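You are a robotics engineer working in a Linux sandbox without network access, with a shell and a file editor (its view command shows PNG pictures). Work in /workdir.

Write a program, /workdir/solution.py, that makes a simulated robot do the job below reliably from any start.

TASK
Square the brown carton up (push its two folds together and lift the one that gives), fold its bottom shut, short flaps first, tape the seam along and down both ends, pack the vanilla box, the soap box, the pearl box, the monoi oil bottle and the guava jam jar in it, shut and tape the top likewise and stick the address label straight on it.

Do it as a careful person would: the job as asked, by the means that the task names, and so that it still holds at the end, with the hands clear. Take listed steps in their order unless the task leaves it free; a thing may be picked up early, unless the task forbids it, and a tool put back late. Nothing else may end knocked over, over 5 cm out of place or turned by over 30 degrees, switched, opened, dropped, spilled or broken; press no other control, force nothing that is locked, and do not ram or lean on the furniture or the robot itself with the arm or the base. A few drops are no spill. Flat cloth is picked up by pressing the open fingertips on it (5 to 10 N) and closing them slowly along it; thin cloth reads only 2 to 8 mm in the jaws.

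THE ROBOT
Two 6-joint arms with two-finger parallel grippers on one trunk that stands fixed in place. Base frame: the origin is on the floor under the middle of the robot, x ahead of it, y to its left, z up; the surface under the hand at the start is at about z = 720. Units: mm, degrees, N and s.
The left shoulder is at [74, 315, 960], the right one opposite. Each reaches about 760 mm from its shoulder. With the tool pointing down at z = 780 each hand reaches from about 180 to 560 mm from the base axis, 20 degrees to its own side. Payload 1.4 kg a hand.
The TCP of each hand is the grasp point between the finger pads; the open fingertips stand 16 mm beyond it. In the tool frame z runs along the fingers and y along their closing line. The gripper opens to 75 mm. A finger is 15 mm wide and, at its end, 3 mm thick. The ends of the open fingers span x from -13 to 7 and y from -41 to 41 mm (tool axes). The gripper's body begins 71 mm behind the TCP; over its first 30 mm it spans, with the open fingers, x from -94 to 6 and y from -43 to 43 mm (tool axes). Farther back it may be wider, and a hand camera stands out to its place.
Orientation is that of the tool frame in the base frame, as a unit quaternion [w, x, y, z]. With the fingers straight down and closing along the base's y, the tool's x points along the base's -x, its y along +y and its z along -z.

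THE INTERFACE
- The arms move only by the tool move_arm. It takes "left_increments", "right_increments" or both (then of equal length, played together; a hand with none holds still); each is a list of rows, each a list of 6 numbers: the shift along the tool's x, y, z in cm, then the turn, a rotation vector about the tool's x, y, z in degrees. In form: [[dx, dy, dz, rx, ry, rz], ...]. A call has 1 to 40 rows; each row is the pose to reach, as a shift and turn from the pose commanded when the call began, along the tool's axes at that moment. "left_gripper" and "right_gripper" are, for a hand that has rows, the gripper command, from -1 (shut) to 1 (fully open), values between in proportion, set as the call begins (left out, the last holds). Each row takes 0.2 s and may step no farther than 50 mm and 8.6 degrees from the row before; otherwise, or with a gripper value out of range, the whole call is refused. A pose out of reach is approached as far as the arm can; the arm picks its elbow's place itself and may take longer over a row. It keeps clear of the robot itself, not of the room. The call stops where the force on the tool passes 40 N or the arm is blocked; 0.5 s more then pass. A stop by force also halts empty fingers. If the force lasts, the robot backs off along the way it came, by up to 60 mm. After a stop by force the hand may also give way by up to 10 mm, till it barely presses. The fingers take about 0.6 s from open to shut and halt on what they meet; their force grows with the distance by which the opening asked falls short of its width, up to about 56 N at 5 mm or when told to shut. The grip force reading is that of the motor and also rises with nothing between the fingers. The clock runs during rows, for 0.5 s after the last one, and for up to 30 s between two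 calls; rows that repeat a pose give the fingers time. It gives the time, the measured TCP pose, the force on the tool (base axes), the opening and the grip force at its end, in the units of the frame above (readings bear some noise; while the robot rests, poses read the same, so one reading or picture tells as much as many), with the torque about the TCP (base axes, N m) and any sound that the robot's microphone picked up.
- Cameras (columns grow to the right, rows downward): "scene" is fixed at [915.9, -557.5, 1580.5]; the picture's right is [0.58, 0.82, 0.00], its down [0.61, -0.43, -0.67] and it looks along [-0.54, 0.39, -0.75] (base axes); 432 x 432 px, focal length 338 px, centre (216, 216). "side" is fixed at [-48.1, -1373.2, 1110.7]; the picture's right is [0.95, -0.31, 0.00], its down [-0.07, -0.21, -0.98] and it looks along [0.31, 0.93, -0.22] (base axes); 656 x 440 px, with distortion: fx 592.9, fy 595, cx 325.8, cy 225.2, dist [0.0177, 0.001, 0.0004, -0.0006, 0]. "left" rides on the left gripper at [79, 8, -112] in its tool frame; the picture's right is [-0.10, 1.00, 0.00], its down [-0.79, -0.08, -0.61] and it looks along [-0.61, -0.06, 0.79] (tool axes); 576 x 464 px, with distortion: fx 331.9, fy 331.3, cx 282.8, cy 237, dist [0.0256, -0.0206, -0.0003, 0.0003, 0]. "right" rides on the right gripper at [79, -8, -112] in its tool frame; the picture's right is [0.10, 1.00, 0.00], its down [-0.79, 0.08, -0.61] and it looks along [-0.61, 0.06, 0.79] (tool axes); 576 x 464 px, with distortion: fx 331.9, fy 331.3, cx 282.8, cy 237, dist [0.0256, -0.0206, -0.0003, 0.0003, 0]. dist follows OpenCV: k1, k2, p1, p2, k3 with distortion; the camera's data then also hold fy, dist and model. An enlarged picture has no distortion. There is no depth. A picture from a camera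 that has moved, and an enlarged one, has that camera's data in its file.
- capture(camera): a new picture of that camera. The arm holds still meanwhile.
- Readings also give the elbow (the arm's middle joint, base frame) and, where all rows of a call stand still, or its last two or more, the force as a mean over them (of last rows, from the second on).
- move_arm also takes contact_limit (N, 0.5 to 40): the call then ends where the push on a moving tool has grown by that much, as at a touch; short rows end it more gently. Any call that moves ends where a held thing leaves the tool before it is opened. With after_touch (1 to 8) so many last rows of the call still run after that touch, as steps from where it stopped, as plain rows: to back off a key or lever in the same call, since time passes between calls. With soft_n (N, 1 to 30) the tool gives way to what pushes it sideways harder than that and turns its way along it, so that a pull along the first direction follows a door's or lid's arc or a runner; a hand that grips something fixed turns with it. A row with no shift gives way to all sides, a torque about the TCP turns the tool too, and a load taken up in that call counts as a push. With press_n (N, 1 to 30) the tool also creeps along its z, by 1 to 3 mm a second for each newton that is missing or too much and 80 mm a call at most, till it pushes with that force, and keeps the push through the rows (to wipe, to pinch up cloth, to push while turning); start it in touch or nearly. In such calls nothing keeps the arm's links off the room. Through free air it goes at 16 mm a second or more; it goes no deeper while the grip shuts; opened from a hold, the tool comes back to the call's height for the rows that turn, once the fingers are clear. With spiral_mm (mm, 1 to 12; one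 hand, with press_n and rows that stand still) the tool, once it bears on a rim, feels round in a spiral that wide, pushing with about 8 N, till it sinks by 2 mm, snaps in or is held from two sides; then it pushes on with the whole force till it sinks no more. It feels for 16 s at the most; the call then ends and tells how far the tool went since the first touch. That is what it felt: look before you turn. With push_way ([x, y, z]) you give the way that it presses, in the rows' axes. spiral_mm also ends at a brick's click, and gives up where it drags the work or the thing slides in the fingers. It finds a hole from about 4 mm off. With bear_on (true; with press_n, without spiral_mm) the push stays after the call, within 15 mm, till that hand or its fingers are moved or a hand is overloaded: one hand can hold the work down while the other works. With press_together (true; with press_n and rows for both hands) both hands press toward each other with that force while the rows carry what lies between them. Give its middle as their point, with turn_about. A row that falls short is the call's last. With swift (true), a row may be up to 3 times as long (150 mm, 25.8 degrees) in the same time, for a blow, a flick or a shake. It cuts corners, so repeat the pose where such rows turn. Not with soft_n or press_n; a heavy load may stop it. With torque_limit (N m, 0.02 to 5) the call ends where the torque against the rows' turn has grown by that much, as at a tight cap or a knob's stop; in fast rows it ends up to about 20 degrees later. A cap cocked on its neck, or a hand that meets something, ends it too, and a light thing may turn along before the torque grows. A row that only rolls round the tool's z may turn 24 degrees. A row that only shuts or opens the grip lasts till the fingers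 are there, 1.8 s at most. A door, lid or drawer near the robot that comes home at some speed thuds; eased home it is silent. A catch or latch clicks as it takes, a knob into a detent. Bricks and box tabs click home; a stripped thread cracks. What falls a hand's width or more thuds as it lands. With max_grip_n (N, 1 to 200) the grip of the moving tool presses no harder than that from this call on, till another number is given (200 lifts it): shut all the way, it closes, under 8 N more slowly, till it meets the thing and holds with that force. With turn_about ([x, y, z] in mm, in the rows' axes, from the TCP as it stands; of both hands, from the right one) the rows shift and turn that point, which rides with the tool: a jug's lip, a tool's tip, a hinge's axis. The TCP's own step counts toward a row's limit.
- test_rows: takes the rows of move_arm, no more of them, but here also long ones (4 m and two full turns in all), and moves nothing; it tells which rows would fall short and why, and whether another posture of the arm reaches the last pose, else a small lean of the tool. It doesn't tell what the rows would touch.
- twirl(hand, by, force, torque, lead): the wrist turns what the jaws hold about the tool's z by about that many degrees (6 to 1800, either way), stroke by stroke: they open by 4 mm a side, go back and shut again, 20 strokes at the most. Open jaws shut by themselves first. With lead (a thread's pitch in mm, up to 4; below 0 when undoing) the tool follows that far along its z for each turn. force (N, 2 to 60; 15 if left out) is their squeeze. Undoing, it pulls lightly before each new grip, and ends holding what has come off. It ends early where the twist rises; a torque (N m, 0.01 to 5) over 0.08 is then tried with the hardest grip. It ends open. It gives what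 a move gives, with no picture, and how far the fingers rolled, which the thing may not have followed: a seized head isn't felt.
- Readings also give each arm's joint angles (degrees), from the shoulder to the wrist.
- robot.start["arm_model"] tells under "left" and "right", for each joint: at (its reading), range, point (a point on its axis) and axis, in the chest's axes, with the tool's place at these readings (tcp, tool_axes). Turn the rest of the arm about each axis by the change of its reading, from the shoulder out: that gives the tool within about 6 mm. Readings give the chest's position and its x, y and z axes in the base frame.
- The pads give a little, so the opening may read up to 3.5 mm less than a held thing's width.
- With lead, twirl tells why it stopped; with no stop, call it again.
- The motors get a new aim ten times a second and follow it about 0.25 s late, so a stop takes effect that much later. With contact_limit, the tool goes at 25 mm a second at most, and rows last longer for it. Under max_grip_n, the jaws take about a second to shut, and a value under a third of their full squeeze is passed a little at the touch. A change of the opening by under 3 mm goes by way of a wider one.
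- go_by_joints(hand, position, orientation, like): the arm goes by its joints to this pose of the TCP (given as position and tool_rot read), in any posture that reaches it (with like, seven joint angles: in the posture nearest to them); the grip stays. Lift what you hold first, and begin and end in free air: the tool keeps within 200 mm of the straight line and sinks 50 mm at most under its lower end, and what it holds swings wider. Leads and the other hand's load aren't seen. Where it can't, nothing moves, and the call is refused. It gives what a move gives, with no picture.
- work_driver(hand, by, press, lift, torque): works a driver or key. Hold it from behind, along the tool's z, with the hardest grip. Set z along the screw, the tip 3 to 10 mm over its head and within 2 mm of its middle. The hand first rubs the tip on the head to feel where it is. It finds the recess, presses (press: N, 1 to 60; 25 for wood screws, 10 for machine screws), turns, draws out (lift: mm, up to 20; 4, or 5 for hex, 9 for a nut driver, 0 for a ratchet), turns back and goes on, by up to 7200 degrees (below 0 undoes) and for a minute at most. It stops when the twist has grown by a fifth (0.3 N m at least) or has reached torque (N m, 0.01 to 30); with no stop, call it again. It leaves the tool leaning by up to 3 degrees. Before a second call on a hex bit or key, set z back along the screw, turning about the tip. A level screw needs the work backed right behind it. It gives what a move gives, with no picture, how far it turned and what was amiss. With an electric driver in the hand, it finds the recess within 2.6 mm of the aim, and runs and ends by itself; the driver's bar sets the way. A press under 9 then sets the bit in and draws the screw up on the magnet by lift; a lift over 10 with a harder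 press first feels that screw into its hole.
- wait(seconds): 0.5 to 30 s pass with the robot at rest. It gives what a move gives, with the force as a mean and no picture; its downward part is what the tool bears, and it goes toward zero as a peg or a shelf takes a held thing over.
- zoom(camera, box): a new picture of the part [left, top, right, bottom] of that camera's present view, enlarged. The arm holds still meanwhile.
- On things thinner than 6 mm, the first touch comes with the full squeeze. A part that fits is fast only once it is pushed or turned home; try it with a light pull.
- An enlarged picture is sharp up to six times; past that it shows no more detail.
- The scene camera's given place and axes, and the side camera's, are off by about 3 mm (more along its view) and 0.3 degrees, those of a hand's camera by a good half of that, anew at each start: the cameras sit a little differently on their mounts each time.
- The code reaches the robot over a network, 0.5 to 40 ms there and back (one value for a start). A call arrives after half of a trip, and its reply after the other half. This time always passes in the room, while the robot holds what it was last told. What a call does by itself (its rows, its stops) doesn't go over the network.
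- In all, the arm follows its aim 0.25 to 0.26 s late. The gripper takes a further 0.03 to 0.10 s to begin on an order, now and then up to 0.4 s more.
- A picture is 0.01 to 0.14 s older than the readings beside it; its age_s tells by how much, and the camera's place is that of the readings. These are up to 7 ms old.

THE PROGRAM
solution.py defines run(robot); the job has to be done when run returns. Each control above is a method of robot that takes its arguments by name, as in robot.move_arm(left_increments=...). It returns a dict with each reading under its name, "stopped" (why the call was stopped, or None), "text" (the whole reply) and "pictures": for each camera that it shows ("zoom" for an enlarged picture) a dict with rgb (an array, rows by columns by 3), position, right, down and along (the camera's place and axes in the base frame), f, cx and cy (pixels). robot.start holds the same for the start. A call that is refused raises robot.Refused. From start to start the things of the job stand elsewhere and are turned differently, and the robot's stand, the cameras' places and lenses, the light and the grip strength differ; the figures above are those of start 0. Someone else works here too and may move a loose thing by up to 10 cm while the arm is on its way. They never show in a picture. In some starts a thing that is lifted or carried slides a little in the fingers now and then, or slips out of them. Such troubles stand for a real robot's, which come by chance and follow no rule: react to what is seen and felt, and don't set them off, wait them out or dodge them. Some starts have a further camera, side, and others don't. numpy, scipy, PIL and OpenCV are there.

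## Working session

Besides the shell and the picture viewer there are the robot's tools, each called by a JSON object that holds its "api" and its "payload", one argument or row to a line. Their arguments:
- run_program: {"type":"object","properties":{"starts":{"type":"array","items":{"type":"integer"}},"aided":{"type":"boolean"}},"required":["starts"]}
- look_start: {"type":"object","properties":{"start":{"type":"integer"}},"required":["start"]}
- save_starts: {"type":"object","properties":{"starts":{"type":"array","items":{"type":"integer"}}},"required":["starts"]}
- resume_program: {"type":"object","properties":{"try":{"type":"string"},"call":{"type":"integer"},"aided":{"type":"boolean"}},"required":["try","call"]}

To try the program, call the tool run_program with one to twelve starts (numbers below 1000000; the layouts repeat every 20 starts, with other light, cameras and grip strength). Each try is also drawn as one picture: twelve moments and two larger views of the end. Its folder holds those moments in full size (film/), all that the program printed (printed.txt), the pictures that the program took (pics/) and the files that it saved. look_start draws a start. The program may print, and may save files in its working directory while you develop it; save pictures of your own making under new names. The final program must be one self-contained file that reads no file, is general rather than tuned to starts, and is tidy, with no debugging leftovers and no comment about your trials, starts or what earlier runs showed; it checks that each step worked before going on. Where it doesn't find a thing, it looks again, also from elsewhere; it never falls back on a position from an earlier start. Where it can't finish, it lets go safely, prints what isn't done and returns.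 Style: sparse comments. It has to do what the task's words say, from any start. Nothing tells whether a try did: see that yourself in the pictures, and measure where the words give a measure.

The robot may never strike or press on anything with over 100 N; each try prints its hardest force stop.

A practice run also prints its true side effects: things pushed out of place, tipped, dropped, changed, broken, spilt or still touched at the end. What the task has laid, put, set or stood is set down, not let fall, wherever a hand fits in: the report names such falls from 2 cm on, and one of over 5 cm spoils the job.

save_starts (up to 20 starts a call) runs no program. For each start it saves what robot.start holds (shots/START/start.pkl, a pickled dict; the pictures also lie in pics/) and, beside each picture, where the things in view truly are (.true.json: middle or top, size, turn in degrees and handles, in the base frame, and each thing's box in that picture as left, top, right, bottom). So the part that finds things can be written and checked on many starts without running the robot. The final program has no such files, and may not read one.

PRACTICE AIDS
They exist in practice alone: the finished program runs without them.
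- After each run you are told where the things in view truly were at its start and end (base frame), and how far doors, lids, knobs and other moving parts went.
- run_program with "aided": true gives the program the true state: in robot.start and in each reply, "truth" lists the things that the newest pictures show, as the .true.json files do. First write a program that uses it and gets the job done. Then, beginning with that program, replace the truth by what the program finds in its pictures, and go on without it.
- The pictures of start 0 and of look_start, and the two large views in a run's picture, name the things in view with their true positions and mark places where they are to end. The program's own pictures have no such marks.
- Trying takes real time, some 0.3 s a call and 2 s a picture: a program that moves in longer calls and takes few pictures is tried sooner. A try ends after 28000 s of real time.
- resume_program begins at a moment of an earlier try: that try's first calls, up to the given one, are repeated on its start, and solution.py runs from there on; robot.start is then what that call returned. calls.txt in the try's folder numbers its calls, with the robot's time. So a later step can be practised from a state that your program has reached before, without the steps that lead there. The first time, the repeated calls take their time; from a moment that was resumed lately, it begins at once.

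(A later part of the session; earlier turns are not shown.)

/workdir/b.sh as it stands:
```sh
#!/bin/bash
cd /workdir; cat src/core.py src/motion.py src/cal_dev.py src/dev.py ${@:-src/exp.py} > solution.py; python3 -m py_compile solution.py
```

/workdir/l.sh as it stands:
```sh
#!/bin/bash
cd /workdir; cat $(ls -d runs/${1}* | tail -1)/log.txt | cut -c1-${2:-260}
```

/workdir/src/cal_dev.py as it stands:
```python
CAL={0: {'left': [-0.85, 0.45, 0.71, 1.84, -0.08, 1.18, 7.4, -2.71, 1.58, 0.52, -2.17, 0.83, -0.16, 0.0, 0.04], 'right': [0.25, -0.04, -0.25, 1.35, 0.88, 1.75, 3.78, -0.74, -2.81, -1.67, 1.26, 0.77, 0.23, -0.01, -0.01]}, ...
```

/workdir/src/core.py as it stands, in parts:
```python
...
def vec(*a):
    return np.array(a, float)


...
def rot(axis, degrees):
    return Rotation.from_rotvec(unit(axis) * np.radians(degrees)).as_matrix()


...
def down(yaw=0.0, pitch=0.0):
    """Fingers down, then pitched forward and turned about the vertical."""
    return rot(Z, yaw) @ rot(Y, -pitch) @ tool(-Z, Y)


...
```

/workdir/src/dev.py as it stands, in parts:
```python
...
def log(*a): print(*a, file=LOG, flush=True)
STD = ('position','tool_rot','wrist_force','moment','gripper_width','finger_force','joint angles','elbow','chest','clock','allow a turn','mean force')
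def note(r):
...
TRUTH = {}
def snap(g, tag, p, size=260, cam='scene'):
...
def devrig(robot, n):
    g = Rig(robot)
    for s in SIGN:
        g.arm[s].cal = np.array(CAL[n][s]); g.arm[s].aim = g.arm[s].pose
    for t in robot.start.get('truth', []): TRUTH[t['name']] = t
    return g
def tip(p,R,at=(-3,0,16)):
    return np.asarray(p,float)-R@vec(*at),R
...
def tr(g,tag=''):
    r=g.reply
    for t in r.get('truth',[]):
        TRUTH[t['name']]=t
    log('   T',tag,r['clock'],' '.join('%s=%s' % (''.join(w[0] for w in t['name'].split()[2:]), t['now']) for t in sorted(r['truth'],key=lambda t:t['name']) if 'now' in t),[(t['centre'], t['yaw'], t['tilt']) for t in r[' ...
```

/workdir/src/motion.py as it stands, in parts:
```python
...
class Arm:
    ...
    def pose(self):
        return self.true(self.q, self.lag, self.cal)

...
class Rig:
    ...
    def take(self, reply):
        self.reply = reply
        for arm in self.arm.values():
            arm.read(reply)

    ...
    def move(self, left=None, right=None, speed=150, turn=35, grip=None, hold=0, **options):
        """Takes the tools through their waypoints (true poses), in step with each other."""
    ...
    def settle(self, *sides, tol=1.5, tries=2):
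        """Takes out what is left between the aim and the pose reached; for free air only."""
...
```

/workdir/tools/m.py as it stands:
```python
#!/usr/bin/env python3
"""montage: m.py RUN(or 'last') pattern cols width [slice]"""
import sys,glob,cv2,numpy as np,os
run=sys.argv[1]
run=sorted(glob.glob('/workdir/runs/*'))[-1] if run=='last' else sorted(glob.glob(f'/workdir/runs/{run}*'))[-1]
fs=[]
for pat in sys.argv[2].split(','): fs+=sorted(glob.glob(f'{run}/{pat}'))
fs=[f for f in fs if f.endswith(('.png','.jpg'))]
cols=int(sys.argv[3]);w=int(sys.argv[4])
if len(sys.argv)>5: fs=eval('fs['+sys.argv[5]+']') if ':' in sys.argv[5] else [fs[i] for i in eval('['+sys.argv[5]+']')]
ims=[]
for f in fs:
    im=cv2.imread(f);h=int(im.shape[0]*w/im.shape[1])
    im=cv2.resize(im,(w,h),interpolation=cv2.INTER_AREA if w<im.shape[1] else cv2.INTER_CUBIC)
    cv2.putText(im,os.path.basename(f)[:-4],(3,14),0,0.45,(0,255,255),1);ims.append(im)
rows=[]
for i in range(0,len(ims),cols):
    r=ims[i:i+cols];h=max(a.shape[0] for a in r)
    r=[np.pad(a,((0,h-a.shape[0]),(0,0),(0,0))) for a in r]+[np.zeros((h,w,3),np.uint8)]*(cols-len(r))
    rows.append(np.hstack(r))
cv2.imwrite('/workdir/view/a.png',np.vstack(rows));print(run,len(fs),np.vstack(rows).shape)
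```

```bash
cd /workdir; ./l.sh; tools/m.py last 's*.jpg' 2 600
```

```text
down 6.8 l [399.1 176.9 736.3] err [-0.2  1.3  1.1] [ 0.2 -0.  -0.1] F [0.  0.1 0.5] w 0.1 m56
down 6.8 r [ 400.6 -267.4  738. ] err [ 1.3 -0.2 -0.2] [-0.   0.1  0.2] F [0.5 0.8 0.9] w 0.1 m58
F6 9.0 l [397.6 164.7 733.7] err [-1.7 -2.  -0.5] [-0.2  0.1 -0.1] F [1.2 5.9 3.5] w 0.1 m56
F6 9.0 r [ 403.6 -252.7  738.6] err [4.3 4.5 0.4] [ 0.4 -0.3  0.3] F [-1.4 -6.6  0.1] w 0.1 m58
   T  9.0 bbf=0.0 bw=178.0 lbf=0.0 ltf=0.0 lw=2.0 rbf=-0.0 rw=2.0 [([405.0, 38.0, 722.0], -90.0, 0)]
F15 10.3 l [397.7 161.9 734.9] err [-1.6 -4.7  0.7] [-0.7 -0.1 -0.3] F [ 0.5 15.6  2.8] w 0.1 m56
F15 10.3 r [ 404.1 -250.3  738.6] err [4.8 6.9 0.4] [ 0.9 -0.4  0.5] F [ -1.3 -12.8   0.8] w 0.1 m58
   T  10.3 bbf=0.0 bw=178.0 lbf=0.0 ltf=0.0 lw=2.0 rbf=-0.0 rw=2.0 [([405.0, 38.0, 722.0], -90.0, 0)]
F15 11.6 l [397.8 161.9 734.9] err [-1.5 -4.7  0.7] [-0.7 -0.1 -0.3] F [-0.6 13.8  2.6] w 0.1 m56
F15 11.6 r [ 403.7 -249.7  751.7] err [ 4.4  7.5 -1.5] [ 1.  -0.2  0.6] F [  0.2 -12.8  -1.1] w 0.1 m59
   T  11.6 bbf=0.0 bw=178.0 lbf=0.0 ltf=0.0 lw=2.0 rbf=-0.0 rw=2.0 [([405.0, 38.0, 726.0], -90.0, 2)]
F24 12.9 l [398.6 159.2 735.6] err [-0.7 -7.4  1.4] [-1.1 -0.2 -0.4] F [-1.5 22.9  1.4] w 0.1 m56
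F24 12.9 r [ 403.9 -246.2  752.2] err [ 4.6 11.  -1.1] [ 1.7 -0.3  0.8] F [  0.  -22.3  -0.8] w 0.1 m59
   T  12.9 bbf=0.0 bw=173.3 lbf=0.0 ltf=0.0 lw=6.7 rbf=-0.0 rw=6.7 [([405.0, 38.0, 722.0], -90.0, 0)]
  ! 14.4 ['stops so far: 1', 'stopped in row 4 (right hand): the arm was blocked; the commanded pose is now the measured one']
F32 14.4 l [396.6 165.4 734.6] err [0. 0. 0.] [0. 0. 0.] F [-1.1  1.2  0.1] w 0.1 m55
F32 14.4 r [ 403.4 -260.9  757.5] err [0. 0. 0.] [0. 0. 0.] F [-0.1  0.1  1.4] w 0.1 m60
   T  14.4 bw=178.0 fbf=0.1 lbf=0.0 ltf=0.0 lw=2.0 rbf=-0.0 rw=2.0 [([404.0, 38.0, 722.0], -89.0, 0)]
  ! 16.1 ['stops so far: 1']
F10 16.1 l [395.4 123.7 753.4] err [ -3.8 -42.9  19.2] [-11.2  -0.3  -3.1] F [-2.1  0.8  1.8] w 0.1 m56
F10 16.1 r [ 405.9 -190.4  748.5] err [ 6.6 66.8 10.2] [16.5 -1.6  1.4] F [0.6 0.9 1.8] w 0.1 m58
   T  16.1 bbf=0.1 btf=0.1 bw=178.0 lbf=0.0 ltf=0.0 lw=2.0 rbf=-0.0 rw=2.0 [([405.0, 29.0, 722.0], -90.0, 0)]
  ! 17.1 ['stops so far: 1']
  ! 18.0 ['stops so far: 1']
  ! 18.8 ['stops so far: 1']
  ! 19.5 ['stops so far: 1']
  ! 20.7 ['stops so far: 1']
down 20.7 l [403.4 175.6 738.4] err [4.1 0.  3.2] [-0.2 -0.6 -0. ] F [-1.2 -0.1  0.4] w 0.1 m56
down 20.7 r [ 397.6 -268.1  746.4] err [-1.7  2.6  2.4] [ 0.1 -0.3  0.5] F [ 0.4 -0.1  1.6] w 0.1 m57
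  ! 21.6 ['stops so far: 1']
  ! 22.7 ['stops so far: 1']
F6 22.7 l [402.5 147.9 744.9] err [  3.2 -18.7  10.7] [-3.8 -0.6 -1.5] F [-0.6  0.5  0.3] w 0.1 m56
F6 22.7 r [ 397.6 -235.3  749.9] err [-1.6 25.4  5.9] [ 5.4 -0.4  1.2] F [ 0.7 -0.3  0.9] w 0.1 m57
   T  22.7 bbf=0.1 btf=0.1 bw=178.0 lbf=0.0 lw=2.0 rbf=0.0 rw=2.0 [([410.0, 14.0, 722.0], -92.0, 0)]
  ! 24.1 ['stops so far: 1']
F15 24.1 l [397.1 115.1 760.5] err [ -2.2 -51.5  26.3] [-11.7  -0.4  -4.4] F [-0.2 -0.1  0.2] w 0.1 m56
F15 24.1 r [ 393.7 -195.1  759.7] err [-5.5 65.6 15.7] [14.9  0.2  3.3] F [ 0.2 -0.7  0.9] w 0.1 m57
   T  24.1 bbf=0.1 btf=0.1 bw=178.0 lbf=0.0 ltf=0.0 lw=2.0 rbf=0.0 rw=2.0 [([410.0, 14.0, 722.0], -92.0, 0)]
  ! 25.4 ['stops so far: 1']
F15 25.4 l [397.2 115.1 760.5] err [ -2.1 -51.5  26.3] [-11.7  -0.4  -4.4] F [-0.4  0.1  0.8] w 0.1 m56
F15 25.4 r [ 396.7 -195.4  776.6] err [-2.6 65.3 17.6] [14.8 -0.1  3.2] F [ 1.3 -0.7 -1.5] w 0.1 m57
   T  25.4 bbf=0.1 btf=0.1 bw=178.0 lbf=0.0 ltf=0.0 lw=2.0 rbf=0.0 rw=2.0 [([410.0, 14.0, 722.0], -92.0, 0)]
  ! 26.7 ['stops so far: 1']
F24 26.7 l [389.6  86.7 779.7] err [ -9.7 -79.9  45.5] [-19.4   0.4  -7.8] F [-1.   0.2  0.5] w 0.1 m56
F24 26.7 r [ 390.1 -161.1  794. ] err [-9.2 99.6 35. ] [24.   1.   5.2] F [-0.7 -0.2 -0.8] w 0.1 m57
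   T  26.7 bbf=0.1 btf=0.1 bw=178.0 fbf=0.1 lbf=0.0 lw=2.0 rbf=0.0 rw=2.0 [([410.0, 14.0, 722.0], -92.0, 0)]
  ! 28.0 ['stops so far: 1']
F32 28.0 l [379.   62.6 797.9] err [ -20.2 -104.    63.7] [-26.3   1.6 -11.4] F [-0.5 -0.6 -0.1] w 0.1 m56
F32 28.0 r [ 381.3 -130.7  810.2] err [-18.  129.9  51.2] [32.1  2.9  6.9] F [ 1.3 -1.1 -0.5] w 0.1 m57
   T  28.0 bbf=0.1 bw=178.0 fbf=0.1 lbf=0.0 ltf=0.0 lw=2.0 rbf=0.0 rw=2.0 [([410.0, 14.0, 722.0], -92.0, 0)]
  ! 29.8 ['stops so far: 1']
F10 29.8 l [406.3 127.2 756. ] err [  7.  -39.4  21.8] [-8.6 -1.6 -3.1] F [ 0.2 -1.5  0. ] w 0.1 m56
F10 29.8 r [ 397.5 -210.6  758.3] err [-1.8 50.1 14.3] [10.9 -0.4  1.8] F [-0.2 -0.4  1.2] w 0.1 m57
   T  29.8 bbf=0.1 btf=0.1 bw=178.0 lbf=0.0 ltf=0.0 lw=2.0 rbf=0.0 rw=2.0 [([410.0, 14.0, 722.0], -92.0, 0)]
  ! 30.8 ['stops so far: 1']
  ! 31.7 ['stops so far: 1']
  ! 32.4 ['stops so far: 1']
  ! 33.2 ['stops so far: 1']
  ! 34.4 ['stops so far: 1']
down 34.4 l [403.7 175.6 738.4] err [ 4.4 -0.   3.2] [ 0.1 -0.5  0.1] F [ 0.7  0.4 -0.8] w 0.1 m56
down 34.4 r [ 399.8 -273.4  744.6] err [ 0.5 -0.2  2.2] [ 0.1 -0.3 -0. ] F [ 0.3 -1.2  1.7] w 0.1 m58
  ! 35.3 ['stops so far: 1']
  ! 36.4 ['stops so far: 1']
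F6 36.4 l [405.5 147.2 744.3] err [  6.3 -19.4  10.2] [-3.9 -1.5 -1.6] F [-0.5  0.5  0.1] w 0.1 m56
F6 36.4 r [ 394.9 -240.3  747.8] err [-4.4 22.9  5.5] [4.7 0.7 1.1] F [ 1.2 -1.9 -1.2] w 0.1 m57
   T  36.4 bbf=0.1 btf=0.1 bw=178.0 lbf=0.0 lw=2.0 rbf=0.0 rw=2.0 [([412.0, 18.0, 722.0], -93.0, 0)]
  ! 37.7 ['stops so far: 1']
F15 37.7 l [400.3 115.  761.2] err [  1.1 -51.6  27. ] [-12.   -1.   -4.4] F [-0.3  0.2  1. ] w 0.1 m56
F15 37.7 r [ 387.7 -202.6  760.5] err [-11.5  60.6  18.1] [13.9  2.   2.7] F [ 0.7 -1.6 -0.9] w 0.1 m57
   T  37.7 bbf=0.1 btf=0.1 bw=178.0 lbf=0.0 ltf=0.0 lw=2.0 rbf=0.0 rw=2.0 [([412.0, 18.0, 722.0], -93.0, 0)]
  ! 39.1 ['stops so far: 1']
F15 39.1 l [400.3 114.9 761.3] err [  1.1 -51.7  27.1] [-12.   -1.   -4.4] F [-1.6 -0.1 -0.5] w 0.1 m56
F15 39.1 r [ 385.5 -203.5  774.4] err [-13.8  59.7  17.1] [14.   2.8  2.3] F [-1.2 -0.5 -1.7] w 0.1 m58
   T  39.1 bbf=0.1 btf=0.1 bw=178.0 lbf=0.0 ltf=0.0 lw=2.0 rbf=0.0 rw=2.0 [([412.0, 18.0, 722.0], -93.0, 0)]
  ! 40.4 ['stops so far: 1']
F24 40.4 l [392.1  84.9 779.5] err [ -7.2 -81.7  45.3] [-19.5  -0.3  -7.7] F [-0.2  0.8  0.4] w 0.1 m56
F24 40.4 r [ 377.4 -172.3  795. ] err [-21.8  90.9  37.6] [23.   4.6  4.3] F [ 1.  -0.5 -0.8] w 0.1 m58
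   T  40.4 bbf=0.1 bw=178.0 fbf=0.1 lbf=0.0 ltf=0.0 lw=2.0 rbf=0.0 rw=2.0 [([412.0, 18.0, 722.0], -93.0, 0)]
  ! 41.7 ['stops so far: 1']
F32 41.7 l [380.4  61.5 797.5] err [ -18.9 -105.2   63.3] [-26.6   1.1 -11.3] F [-0.4  0.   0.2] w 0.1 m56
F32 41.7 r [ 369.  -145.8  813.9] err [-30.3 117.4  56.6] [30.8  6.6  5.6] F [ 1.  -0.2 -0.5] w 0.1 m58
   T  41.7 bbf=0.1 bw=178.0 fbf=0.1 lbf=0.0 ltf=0.0 lw=2.0 rbf=0.0 rw=2.0 [([412.0, 18.0, 722.0], -93.0, 0)]
  ! 43.5 ['stops so far: 1']
F10 43.5 l [406.5 126.3 755.1] err [  7.2 -40.4  20.9] [-8.8 -1.8 -3.1] F [0.3 0.3 1. ] w 0.1 m56
F10 43.5 r [ 390.8 -218.4  757.9] err [-8.5 44.8 15.5] [10.5  1.6  2. ] F [-0.1  0.5  0.8] w 0.1 m57
   T  43.5 bbf=0.1 btf=0.1 bw=178.0 lbf=0.0 ltf=0.0 lw=2.0 rbf=0.0 rw=2.0 [([412.0, 18.0, 722.0], -93.0, 0)]
  ! 44.4 ['stops so far: 1']
  ! 45.5 ['stops so far: 1']
  ! 46.2 ['stops so far: 1']
  ! 47.0 ['stops so far: 1']
  ! 48.1 ['stops so far: 1']
down 48.1 l [396.6 172.5 736.4] err [-2.7 -0.7  0.1] [-0.2  0.6  0.2] F [-0.9  0.6  1.4] w 0.1 m57
down 48.1 r [ 397.1 -270.3  742.5] err [-2.2 -1.   4.3] [-0.2  0.4 -0.3] F [-0.7 -1.3  3.5] w 0.1 m57
  ! 49.2 ['stops so far: 1']
  ! 50.4 ['stops so far: 1']
F6 50.4 l [398.6 144.3 742. ] err [ -0.7 -19.9   6.7] [-4.1  0.2 -0.9] F [-1.6  1.1  0.9] w 0.1 m57
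F6 50.4 r [ 401.6 -233.   745.1] err [ 2.3 26.3  6.9] [ 4.9 -0.9  1.1] F [-1.2 -0.6  1. ] w 0.1 m57
   T  50.4 bbf=0.1 btf=0.1 bw=178.0 lbf=0.0 lw=2.0 rbf=0.1 rw=2.0 [([411.0, 17.0, 725.0], -92.0, 2)]
  ! 51.7 ['stops so far: 1']
F15 51.7 l [399.2 104.2 757.8] err [ -0.1 -60.1  22.5] [-13.3  -1.   -4. ] F [-0.8  0.4  0.3] w 0.1 m57
F15 51.7 r [ 397.6 -192.6  752.5] err [-1.7 66.7 14.3] [14.7 -0.1  2.7] F [-1.4 -0.4  0.5] w 0.1 m57
   T  51.7 bbf=0.1 btf=0.1 bw=178.0 lbf=0.0 ltf=0.1 lw=2.0 rbf=0.1 rw=2.0 [([409.0, 1.0, 722.0], -91.0, 0)]
  ! 53.0 ['stops so far: 1']
F15 53.0 l [399.2 104.2 757.9] err [ -0.1 -60.1  22.6] [-13.3  -1.   -4. ] F [0.  0.6 0.1] w 0.1 m57
F15 53.0 r [ 401.1 -193.3  768.1] err [ 1.9 66.  14.9] [15.1 -0.5  2.6] F [-0.5  0.8 -0.4] w 0.1 m58
   T  53.0 bbf=0.1 btf=0.1 bw=178.0 lbf=0.0 ltf=0.1 lw=2.0 rbf=0.1 rw=2.0 [([409.0, 1.0, 722.0], -91.0, 0)]
  ! 54.3 ['stops so far: 1']
F24 54.3 l [395.1  69.3 777.9] err [ -4.2 -94.9  42.6] [-22.5  -0.9  -7.8] F [-0.2  0.3 -0.4] w 0.1 m57
F24 54.3 r [ 394.3 -157.2  782.3] err [ -5.  102.1  29.1] [24.1  0.6  4.5] F [ 1.1 -0.4 -1. ] w 0.1 m58
   T  54.3 bbf=0.1 btf=0.1 bw=178.0 lbf=0.0 ltf=0.1 lw=2.0 rbf=0.1 rw=2.0 [([409.0, 1.0, 722.0], -91.0, 0)]
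  ! 55.6 ['stops so far: 1']
F32 55.6 l [387.5  41.  797.9] err [ -11.8 -123.2   62.6] [-30.1   0.  -11.1] F [-0.3  0.  -1.6] w 0.1 m57
F32 55.6 r [ 387.9 -124.8  798. ] err [-11.3 134.6  44.8] [32.5  1.8  6.8] F [ 0.8  0.2 -0.8] w 0.1 m58
   T  55.6 bbf=0.1 bw=178.0 fbf=0.1 lbf=0.0 ltf=0.1 lw=2.0 rbf=0.1 rw=2.0 [([409.0, 1.0, 722.0], -91.0, 0)]
  ! 57.4 ['stops so far: 1']
F10 57.4 l [407.  116.4 753.9] err [  7.7 -47.8  18.6] [-10.1  -1.8  -2.7] F [ 0.8 -0.3  0.9] w 0.1 m57
F10 57.4 r [ 399.4 -208.9  747.2] err [ 0.1 50.4  9. ] [10.8 -0.7  1.5] F [0.6 0.4 2. ] w 0.1 m57
   T  57.4 bbf=0.1 btf=0.1 bw=178.0 lbf=0.0 ltf=0.1 lw=2.0 rbf=0.1 rw=2.0 [([409.0, 1.0, 724.0], -91.0, 1)]
  ! 58.5 ['stops so far: 1']
   truth sq rw=2.0 bw=178.0 rbf=0.1 rtf=0.1 bbf=0.1 btf=0.1 lw=2.0 [([401.0, -22.0, 726.0], -88.0, 2)]
   truth sq rw=2.0 bw=178.0 rbf=0.1 bbf=0.1 btf=0.1 lw=2.0 ltf=0.1 [([401.0, -22.0, 726.0], -88.0, 2)]
/workdir/runs/011_start0 2 (600, 1200, 3)
```

```bash
cd /workdir
sed -i "s/'allow a turn','mean force')/'allow a turn','mean force','stops so far')/" src/dev.py
cat >> src/dev.py <<'E'
def brief(g,tag):
    log(tag,' | '.join('%s e%s F%s'%(s[0],np.round(a.pose[0]-a.aim[0]),np.round(a.force)) for s,a in g.arm.items()).replace('. ',' ').replace('.]',']'))
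def ang(g,name):
    for t in g.reply.get('truth',[]): TRUTH[t['name']]=t
    return TRUTH['brown carton '+name]['now']
E
cat > src/exp.py <<'E'
def run(robot):
    g=devrig(robot,0)
    c=vec(405,35,720)
    def L(y,z,lean): return tip(c+vec(0,y,z),rot(X,-lean)@down(0,10))
    def Rr(y,z,lean): return tip(c+vec(0,y,z),rot(X,lean)@down(0,10))
    ll,rl=30,-3
    g.move(left=L(133,150,ll),right=Rr(-303,150,rl),grip={'left':0,'right':0})
    T=vec(-3,0,16)
    g.move(left=L(135,20,ll),right=Rr(-305,20,rl));g.settle('left','right')
    g.move(left=L(133,2,ll),right=Rr(-303,3,rl),speed=40)
    g.move(left=L(124,1,ll),right=Rr(-293,3,rl),speed=40)
    for F,z in [(6,0),(15,0),(15,15),(19,15),(23,15),(23,30),(14,45)]:
        g.left.push=(vec(0,-F,-1),T);g.right.push=(vec(0,F,0),T)
        g.move(left=L(124,1,ll),right=Rr(-293+z*z/340,3+z,rl),speed=40,hold=1);brief(g,'F%d'%F);tr(g)
    for th,F in [(25,6),(40,3),(60,1),(75,0),(90,0),(105,0),(120,0),(130,0)]:
        sh=-(th-20)*0.8
        t=np.radians(th)
        g.left.push=(vec(0,-F,-1),T);g.right.push=(vec(0,F,0),T)
        r=170 if th<50 else 155
        g.move(left=L(124+sh,1,ll+max(0,th-70)*0.55),right=Rr(-123+sh-r*np.cos(t),r*np.sin(t),max(rl,th*.6-30)),speed=50);brief(g,'th%d'%th);tr(g)
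        if th in(60,130): snap(g,'th%d'%th,c+vec(0,-50,60),300)
    robot.wait(seconds=2)
    g.move(right=Rr(-260,190,30),speed=60);tr(g,'rel')
    for i in range(3):
        g.take(robot.wait(seconds=5));tr(g)
    snap(g,'rel',c+vec(0,-50,60),300)
E
./b.sh
```

```text
(no output)
```

{"api": "run_program", "payload": {
  "starts": [0],
  "aided": true
}}

```text
start 0: the program ran to its end; ended at 48 s after 28 calls; force stops 4, the hardest at 40 N; side effects: none; picture: runs/012_start0/film.png
truly, at the start (base frame, mm): brown carton middle [405.0, 35.0, 722.0], turned -90.0 degrees; vanilla box middle [488.0, -574.0, 733.0], turned 179.0 degrees; brown carton inside top [355.0, 35.0, 808.0], turned -90.0 degrees; soap box middle [349.0, 301.0, 734.0], turned -39.0 degrees; pearl box middle [313.0, 402.0, 737.0], turned 36.0 degrees; monoi oil bottle middle [242.0, 315.0, 759.0], turned 64.0 degrees; guava jam jar middle [444.0, 419.0, 753.0], turned -56.0 degrees; address label middle [565.0, 295.0, 795.0], turned -90.0 degrees; brown carton back bottom flap middle [306.0, -135.0, 732.0], turned to 0.0 degrees (shut 90.0, open 0.0); brown carton front bottom flap middle [306.0, 35.0, 722.0], turned to 0.0 degrees (shut 90.0, open 0.0); brown carton right bottom flap middle [310.0, -170.0, 725.0], turned to -0.0 degrees (shut 90.0, open 0.0); brown carton left bottom flap middle [310.0, 70.0, 729.0], turned to 0.0 degrees (shut 90.0, open 0.0); brown carton back wall middle [405.0, -135.0, 732.0], turned to 178.0 degrees (shut 90.0, open 0.0); brown carton right wall middle [405.0, -170.0, 725.0], turned to 2.0 degrees (shut 90.0, open 0.0); brown carton left wall middle [405.0, 70.0, 729.0], turned to 2.0 degrees (shut 90.0, open 0.0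); brown carton back top flap middle [504.0, -135.0, 732.0], turned to 0.0 degrees (shut 90.0, open 0.0)
truly, at the end (base frame, mm): brown carton middle [412.0, 7.0, 722.0], turned -93.0 degrees; vanilla box middle [488.0, -574.0, 733.0], turned 179.0 degrees; brown carton inside top [362.0, 10.0, 808.0], turned -93.0 degrees; soap box middle [349.0, 301.0, 734.0], turned -39.0 degrees; pearl box middle [313.0, 402.0, 737.0], turned 36.0 degrees; monoi oil bottle middle [242.0, 315.0, 759.0], turned 64.0 degrees; guava jam jar middle [444.0, 419.0, 753.0], turned -56.0 degrees; address label middle [565.0, 295.0, 795.0], turned -90.0 degrees; brown carton left wall middle [414.0, 47.0, 753.0], turned to 19.1 degrees (shut 90.0, open 0.0); brown carton left bottom flap middle [319.0, 53.0, 753.0], turned to 0.0 degrees (shut 90.0, open 0.0); brown carton left top flap middle [509.0, 41.0, 753.0], turned to 0.0 degrees (shut 90.0, open 0.0); brown carton back wall middle [402.0, -153.0, 781.0], turned to 160.9 degrees (shut 90.0, open 0.0); brown carton front bottom flap middle [313.0, 13.0, 722.0], turned to 0.0 degrees (shut 90.0, open 0.0); brown carton front top flap middle [510.0, 1.0, 722.0], turned to 0.2 degrees (shut 90.0, open 0.0); brown carton right wall middle [400.0, -194.0, 750.0], turned to 19.1 degrees (shut 90.0, open 0.0); brown carton back top flap middle [501.0, -159.0, 781.0], turned to 0.0 degrees (shut 90.0, open 0.0)
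truly, parts that move: brown carton back bottom flap turns from 90 (shut) to 0 (open) degrees: 0 at the start, 0 to 0 on the way, 0 at the end; brown carton front bottom flap turns from 90 (shut) to 0 (open) degrees: 0 at the start, 0 to 0.1 on the way, 0 at the end; brown carton right bottom flap turns from 90 (shut) to 0 (open) degrees: -0 at the start, -0 to -0 on the way, -0 at the end; brown carton left bottom flap turns from 90 (shut) to 0 (open) degrees: 0 at the start, 0 to 0 on the way, 0 at the end; brown carton back wall turns from 90 (shut) to 0 (open) degrees: 178 at the start, 104.1 to 178 on the way, 160.9 at the end; brown carton right wall turns from 90 (shut) to 0 (open) degrees: 2 at the start, 2 to 75.9 on the way, 19.1 at the end; brown carton left wall turns from 90 (shut) to 0 (open) degrees: 2 at the start, 2 to 75.9 on the way, 19.1 at the end; brown carton back top flap turns from 90 (shut) to 0 (open) degrees: 0 at the start, 0 to 0 on the way, 0 at the end
```

```bash
cd /workdir; ./l.sh; tools/m.py last 's*.jpg' 3 500
```

```text
F6 l e[-3 -2 -0] F[-0  7  1] | r e[3 4 0] F[-0 -6  0]
   T  8.7 bbf=0.0 bw=178.0 lbf=0.0 ltf=0.0 lw=2.0 rbf=-0.0 rw=2.0 [([405.0, 38.0, 722.0], -90.0, 0)]
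F15 l e[-3 -5  0] F[-2 15  2] | r e[3 7 1] F[ -0 -15   1]
   T  9.8 bbf=0.0 bw=178.0 lbf=0.0 ltf=0.0 lw=2.0 rbf=-0.0 rw=2.0 [([405.0, 38.0, 722.0], -90.0, 0)]
F15 l e[-3 -5  1] F[-2 14  2] | r e[ 4  7 -2] F[  1 -14  -0]
   T  11.0 bbf=0.0 bw=178.0 lbf=0.0 ltf=0.0 lw=2.0 rbf=-0.0 rw=2.0 [([406.0, 38.0, 726.0], -90.0, 2)]
F19 l e[-2 -6  1] F[-1 19  1] | r e[ 5  8 -0] F[  2 -18  -1]
   T  12.0 bbf=0.0 bw=173.1 lbf=0.0 ltf=0.0 lw=6.9 rbf=-0.0 rw=6.9 [([406.0, 38.0, 722.0], -90.0, 0)]
F23 l e[-2 -8  2] F[ 1 21  1] | r e[ 5 10  0] F[ -0 -21  -0]
   T  12.9 bbf=0.0 bw=172.9 lbf=0.0 ltf=0.0 lw=7.1 rbf=-0.0 rw=7.1 [([406.0, 38.0, 722.0], -90.0, 0)]
F23 l e[-2 -8  2] F[-0 22  2] | r e[ 6 11  2] F[ -2 -21   1]
   T  14.0 bbf=0.0 bw=167.0 lbf=0.0 ltf=0.0 lw=13.0 rbf=-0.0 rw=13.0 [([406.0, 38.0, 722.0], -90.0, 0)]
F14 l e[-3 -5  0] F[ 0 13  1] | r e[7 8 1] F[ -1 -12   0]
   T  15.3 bbf=0.0 bw=162.1 lbf=0.0 ltf=0.0 lw=17.9 rbf=-0.0 rw=17.9 [([407.0, 38.0, 722.0], -89.0, 0)]
th25 l e[-3  1 -0] F[1 8 5] | r e[ 4  2 -3] F[ 2 -6 -2]
   T  16.7 bbf=0.0 bw=165.4 lbf=0.0 ltf=0.0 lw=14.6 rbf=-0.0 rw=14.6 [([406.0, 38.0, 730.0], -90.0, 4)]
th40 l e[-3 12 -1] F[-1  9  8] | r e[ 2 -3 -2] F[-0 -4 -0]
   T  18.0 bbf=0.0 bw=169.7 fbf=0.0 lbf=0.0 ltf=0.0 lw=10.3 rbf=-0.0 rw=10.3 [([405.0, 40.0, 745.0], -90.0, 11)]
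th60 l e[-3 27 -1] F[-3 15 14] | r e[  1 -29  -1] F[-0 -7  2]
   T  19.5 bbf=0.0 bw=168.8 fbf=0.0 lbf=0.0 ltf=0.0 lw=11.2 rbf=-0.0 rw=11.2 [([405.0, 41.0, 752.0], -90.0, 15)]
   truth th60 lw=11.2 rw=11.2 bw=168.8 lbf=0.0 rbf=-0.0 ltf=0.0 rtf=-0.0 bbf=0.0 [([405.0, 41.0, 752.0], -90.0, 15)]
th75 l e[-3 38 -1] F[-3 17 16] | r e[  4 -29  -2] F[ 1 -4  1]
   T  20.7 bbf=0.0 bw=141.1 lbf=0.0 ltf=0.0 lw=38.9 rbf=-0.0 rtf=-0.0 rw=38.9 [([406.0, 37.0, 736.0], -90.0, 7)]
  ! 21.9 ['stopped in row 3 (left hand): the force on the tool passed its limit at 40 N (the readings are from after the stop); the commanded pose is now the measured one']
th90 l e[0 0 0] F[-0  0  2] | r e[0 0 0] F[ 2 -1 -0]
   T  21.9 bbf=0.0 bw=122.5 lbf=0.0 ltf=0.0 lw=57.5 rbf=-0.0 rtf=-0.0 rw=57.5 [([407.0, 31.0, 725.0], -91.0, 1)]
  ! 23.4 ['stopped in row 5 (left hand): the force on the tool passed its limit at 40 N (the readings are from after the stop); the commanded pose is now the measured one']
th105 l e[0 0 0] F[ 0 -0  2] | r e[0 0 0] F[-0 -2 -0]
   T  23.4 bbf=0.0 bw=111.0 lbf=0.0 ltf=0.0 lw=69.0 rbf=-0.0 rtf=-0.0 rw=69.0 [([410.0, 26.0, 723.0], -91.0, 0)]
  ! 24.9 ['stopped in row 6 (left hand): the force on the tool passed its limit at 40 N (the readings are from after the stop); the commanded pose is now the measured one']
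th120 l e[0 0 0] F[-1  0  1] | r e[0 0 0] F[ 0 -2  1]
   T  24.9 bbf=0.0 bw=104.1 lbf=0.0 ltf=0.0 lw=75.9 rbf=-0.0 rtf=-0.0 rw=75.9 [([411.0, 16.0, 729.0], -92.0, 3)]
  ! 26.2 ['stopped in row 4 (left hand): the force on the tool passed its limit at 40 N (the readings are from after the stop); the commanded pose is now the measured one']
th130 l e[0 0 0] F[ 0 -0  1] | r e[0 0 0] F[ 1 -1  1]
   T  26.2 bw=109.1 fbf=0.1 lbf=0.0 ltf=0.0 lw=70.9 rbf=-0.0 rtf=-0.0 rw=70.9 [([413.0, 13.0, 746.0], -93.0, 11)]
   truth th130 rw=70.9 lw=70.9 rbf=-0.0 rtf=-0.0 lbf=0.0 ltf=0.0 bw=109.1 fbf=0.1 [([413.0, 13.0, 746.0], -93.0, 11)]
   T rel 31.5 btf=0.0 bw=160.9 fbf=0.0 ftf=0.2 lbf=0.0 ltf=0.0 lw=19.1 rw=19.1 [([412.0, 7.0, 722.0], -93.0, 0)]
   T  37.0 btf=0.0 bw=160.9 fbf=0.0 ftf=0.2 lbf=0.0 ltf=0.0 lw=19.1 rw=19.1 [([412.0, 7.0, 722.0], -93.0, 0)]
   T  42.5 btf=0.0 bw=160.9 fbf=0.0 ftf=0.2 lbf=0.0 ltf=0.0 lw=19.1 rw=19.1 [([412.0, 7.0, 722.0], -93.0, 0)]
   T  48.0 btf=0.0 bw=160.9 fbf=0.0 ftf=0.2 lbf=0.0 ltf=0.0 lw=19.1 rw=19.1 [([412.0, 7.0, 722.0], -93.0, 0)]
   truth rel lw=19.1 lbf=0.0 ltf=0.0 bw=160.9 fbf=0.0 ftf=0.2 rw=19.1 btf=0.0 [([412.0, 7.0, 722.0], -93.0, 0)]
/workdir/runs/012_start0 3 (500, 1500, 3)
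```

View /workdir/view/a.png

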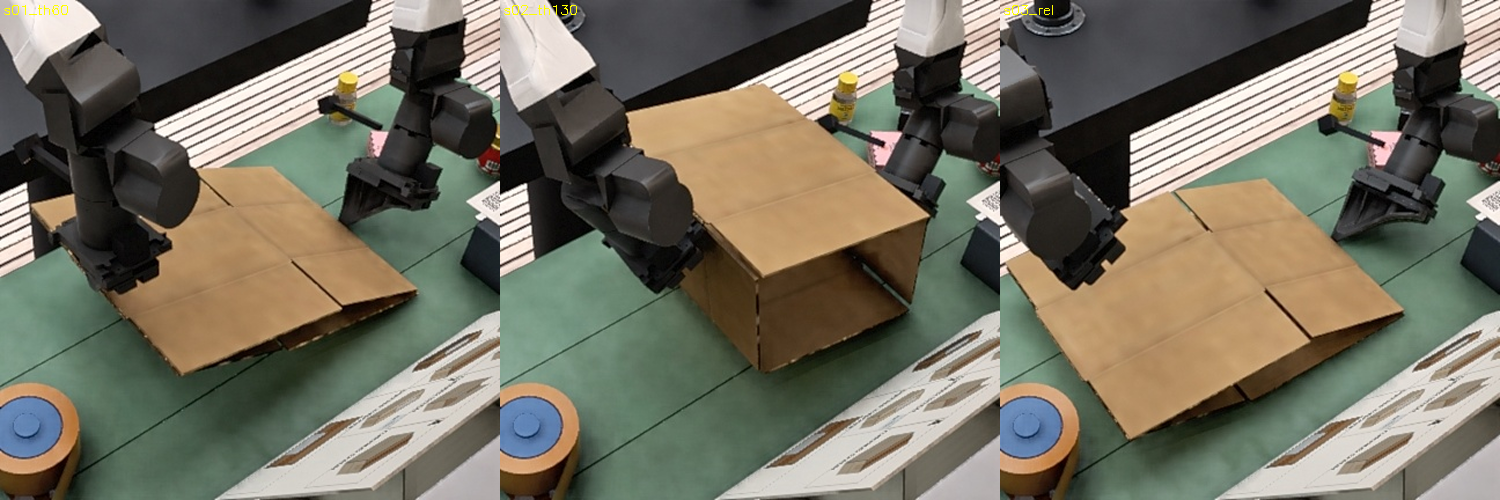

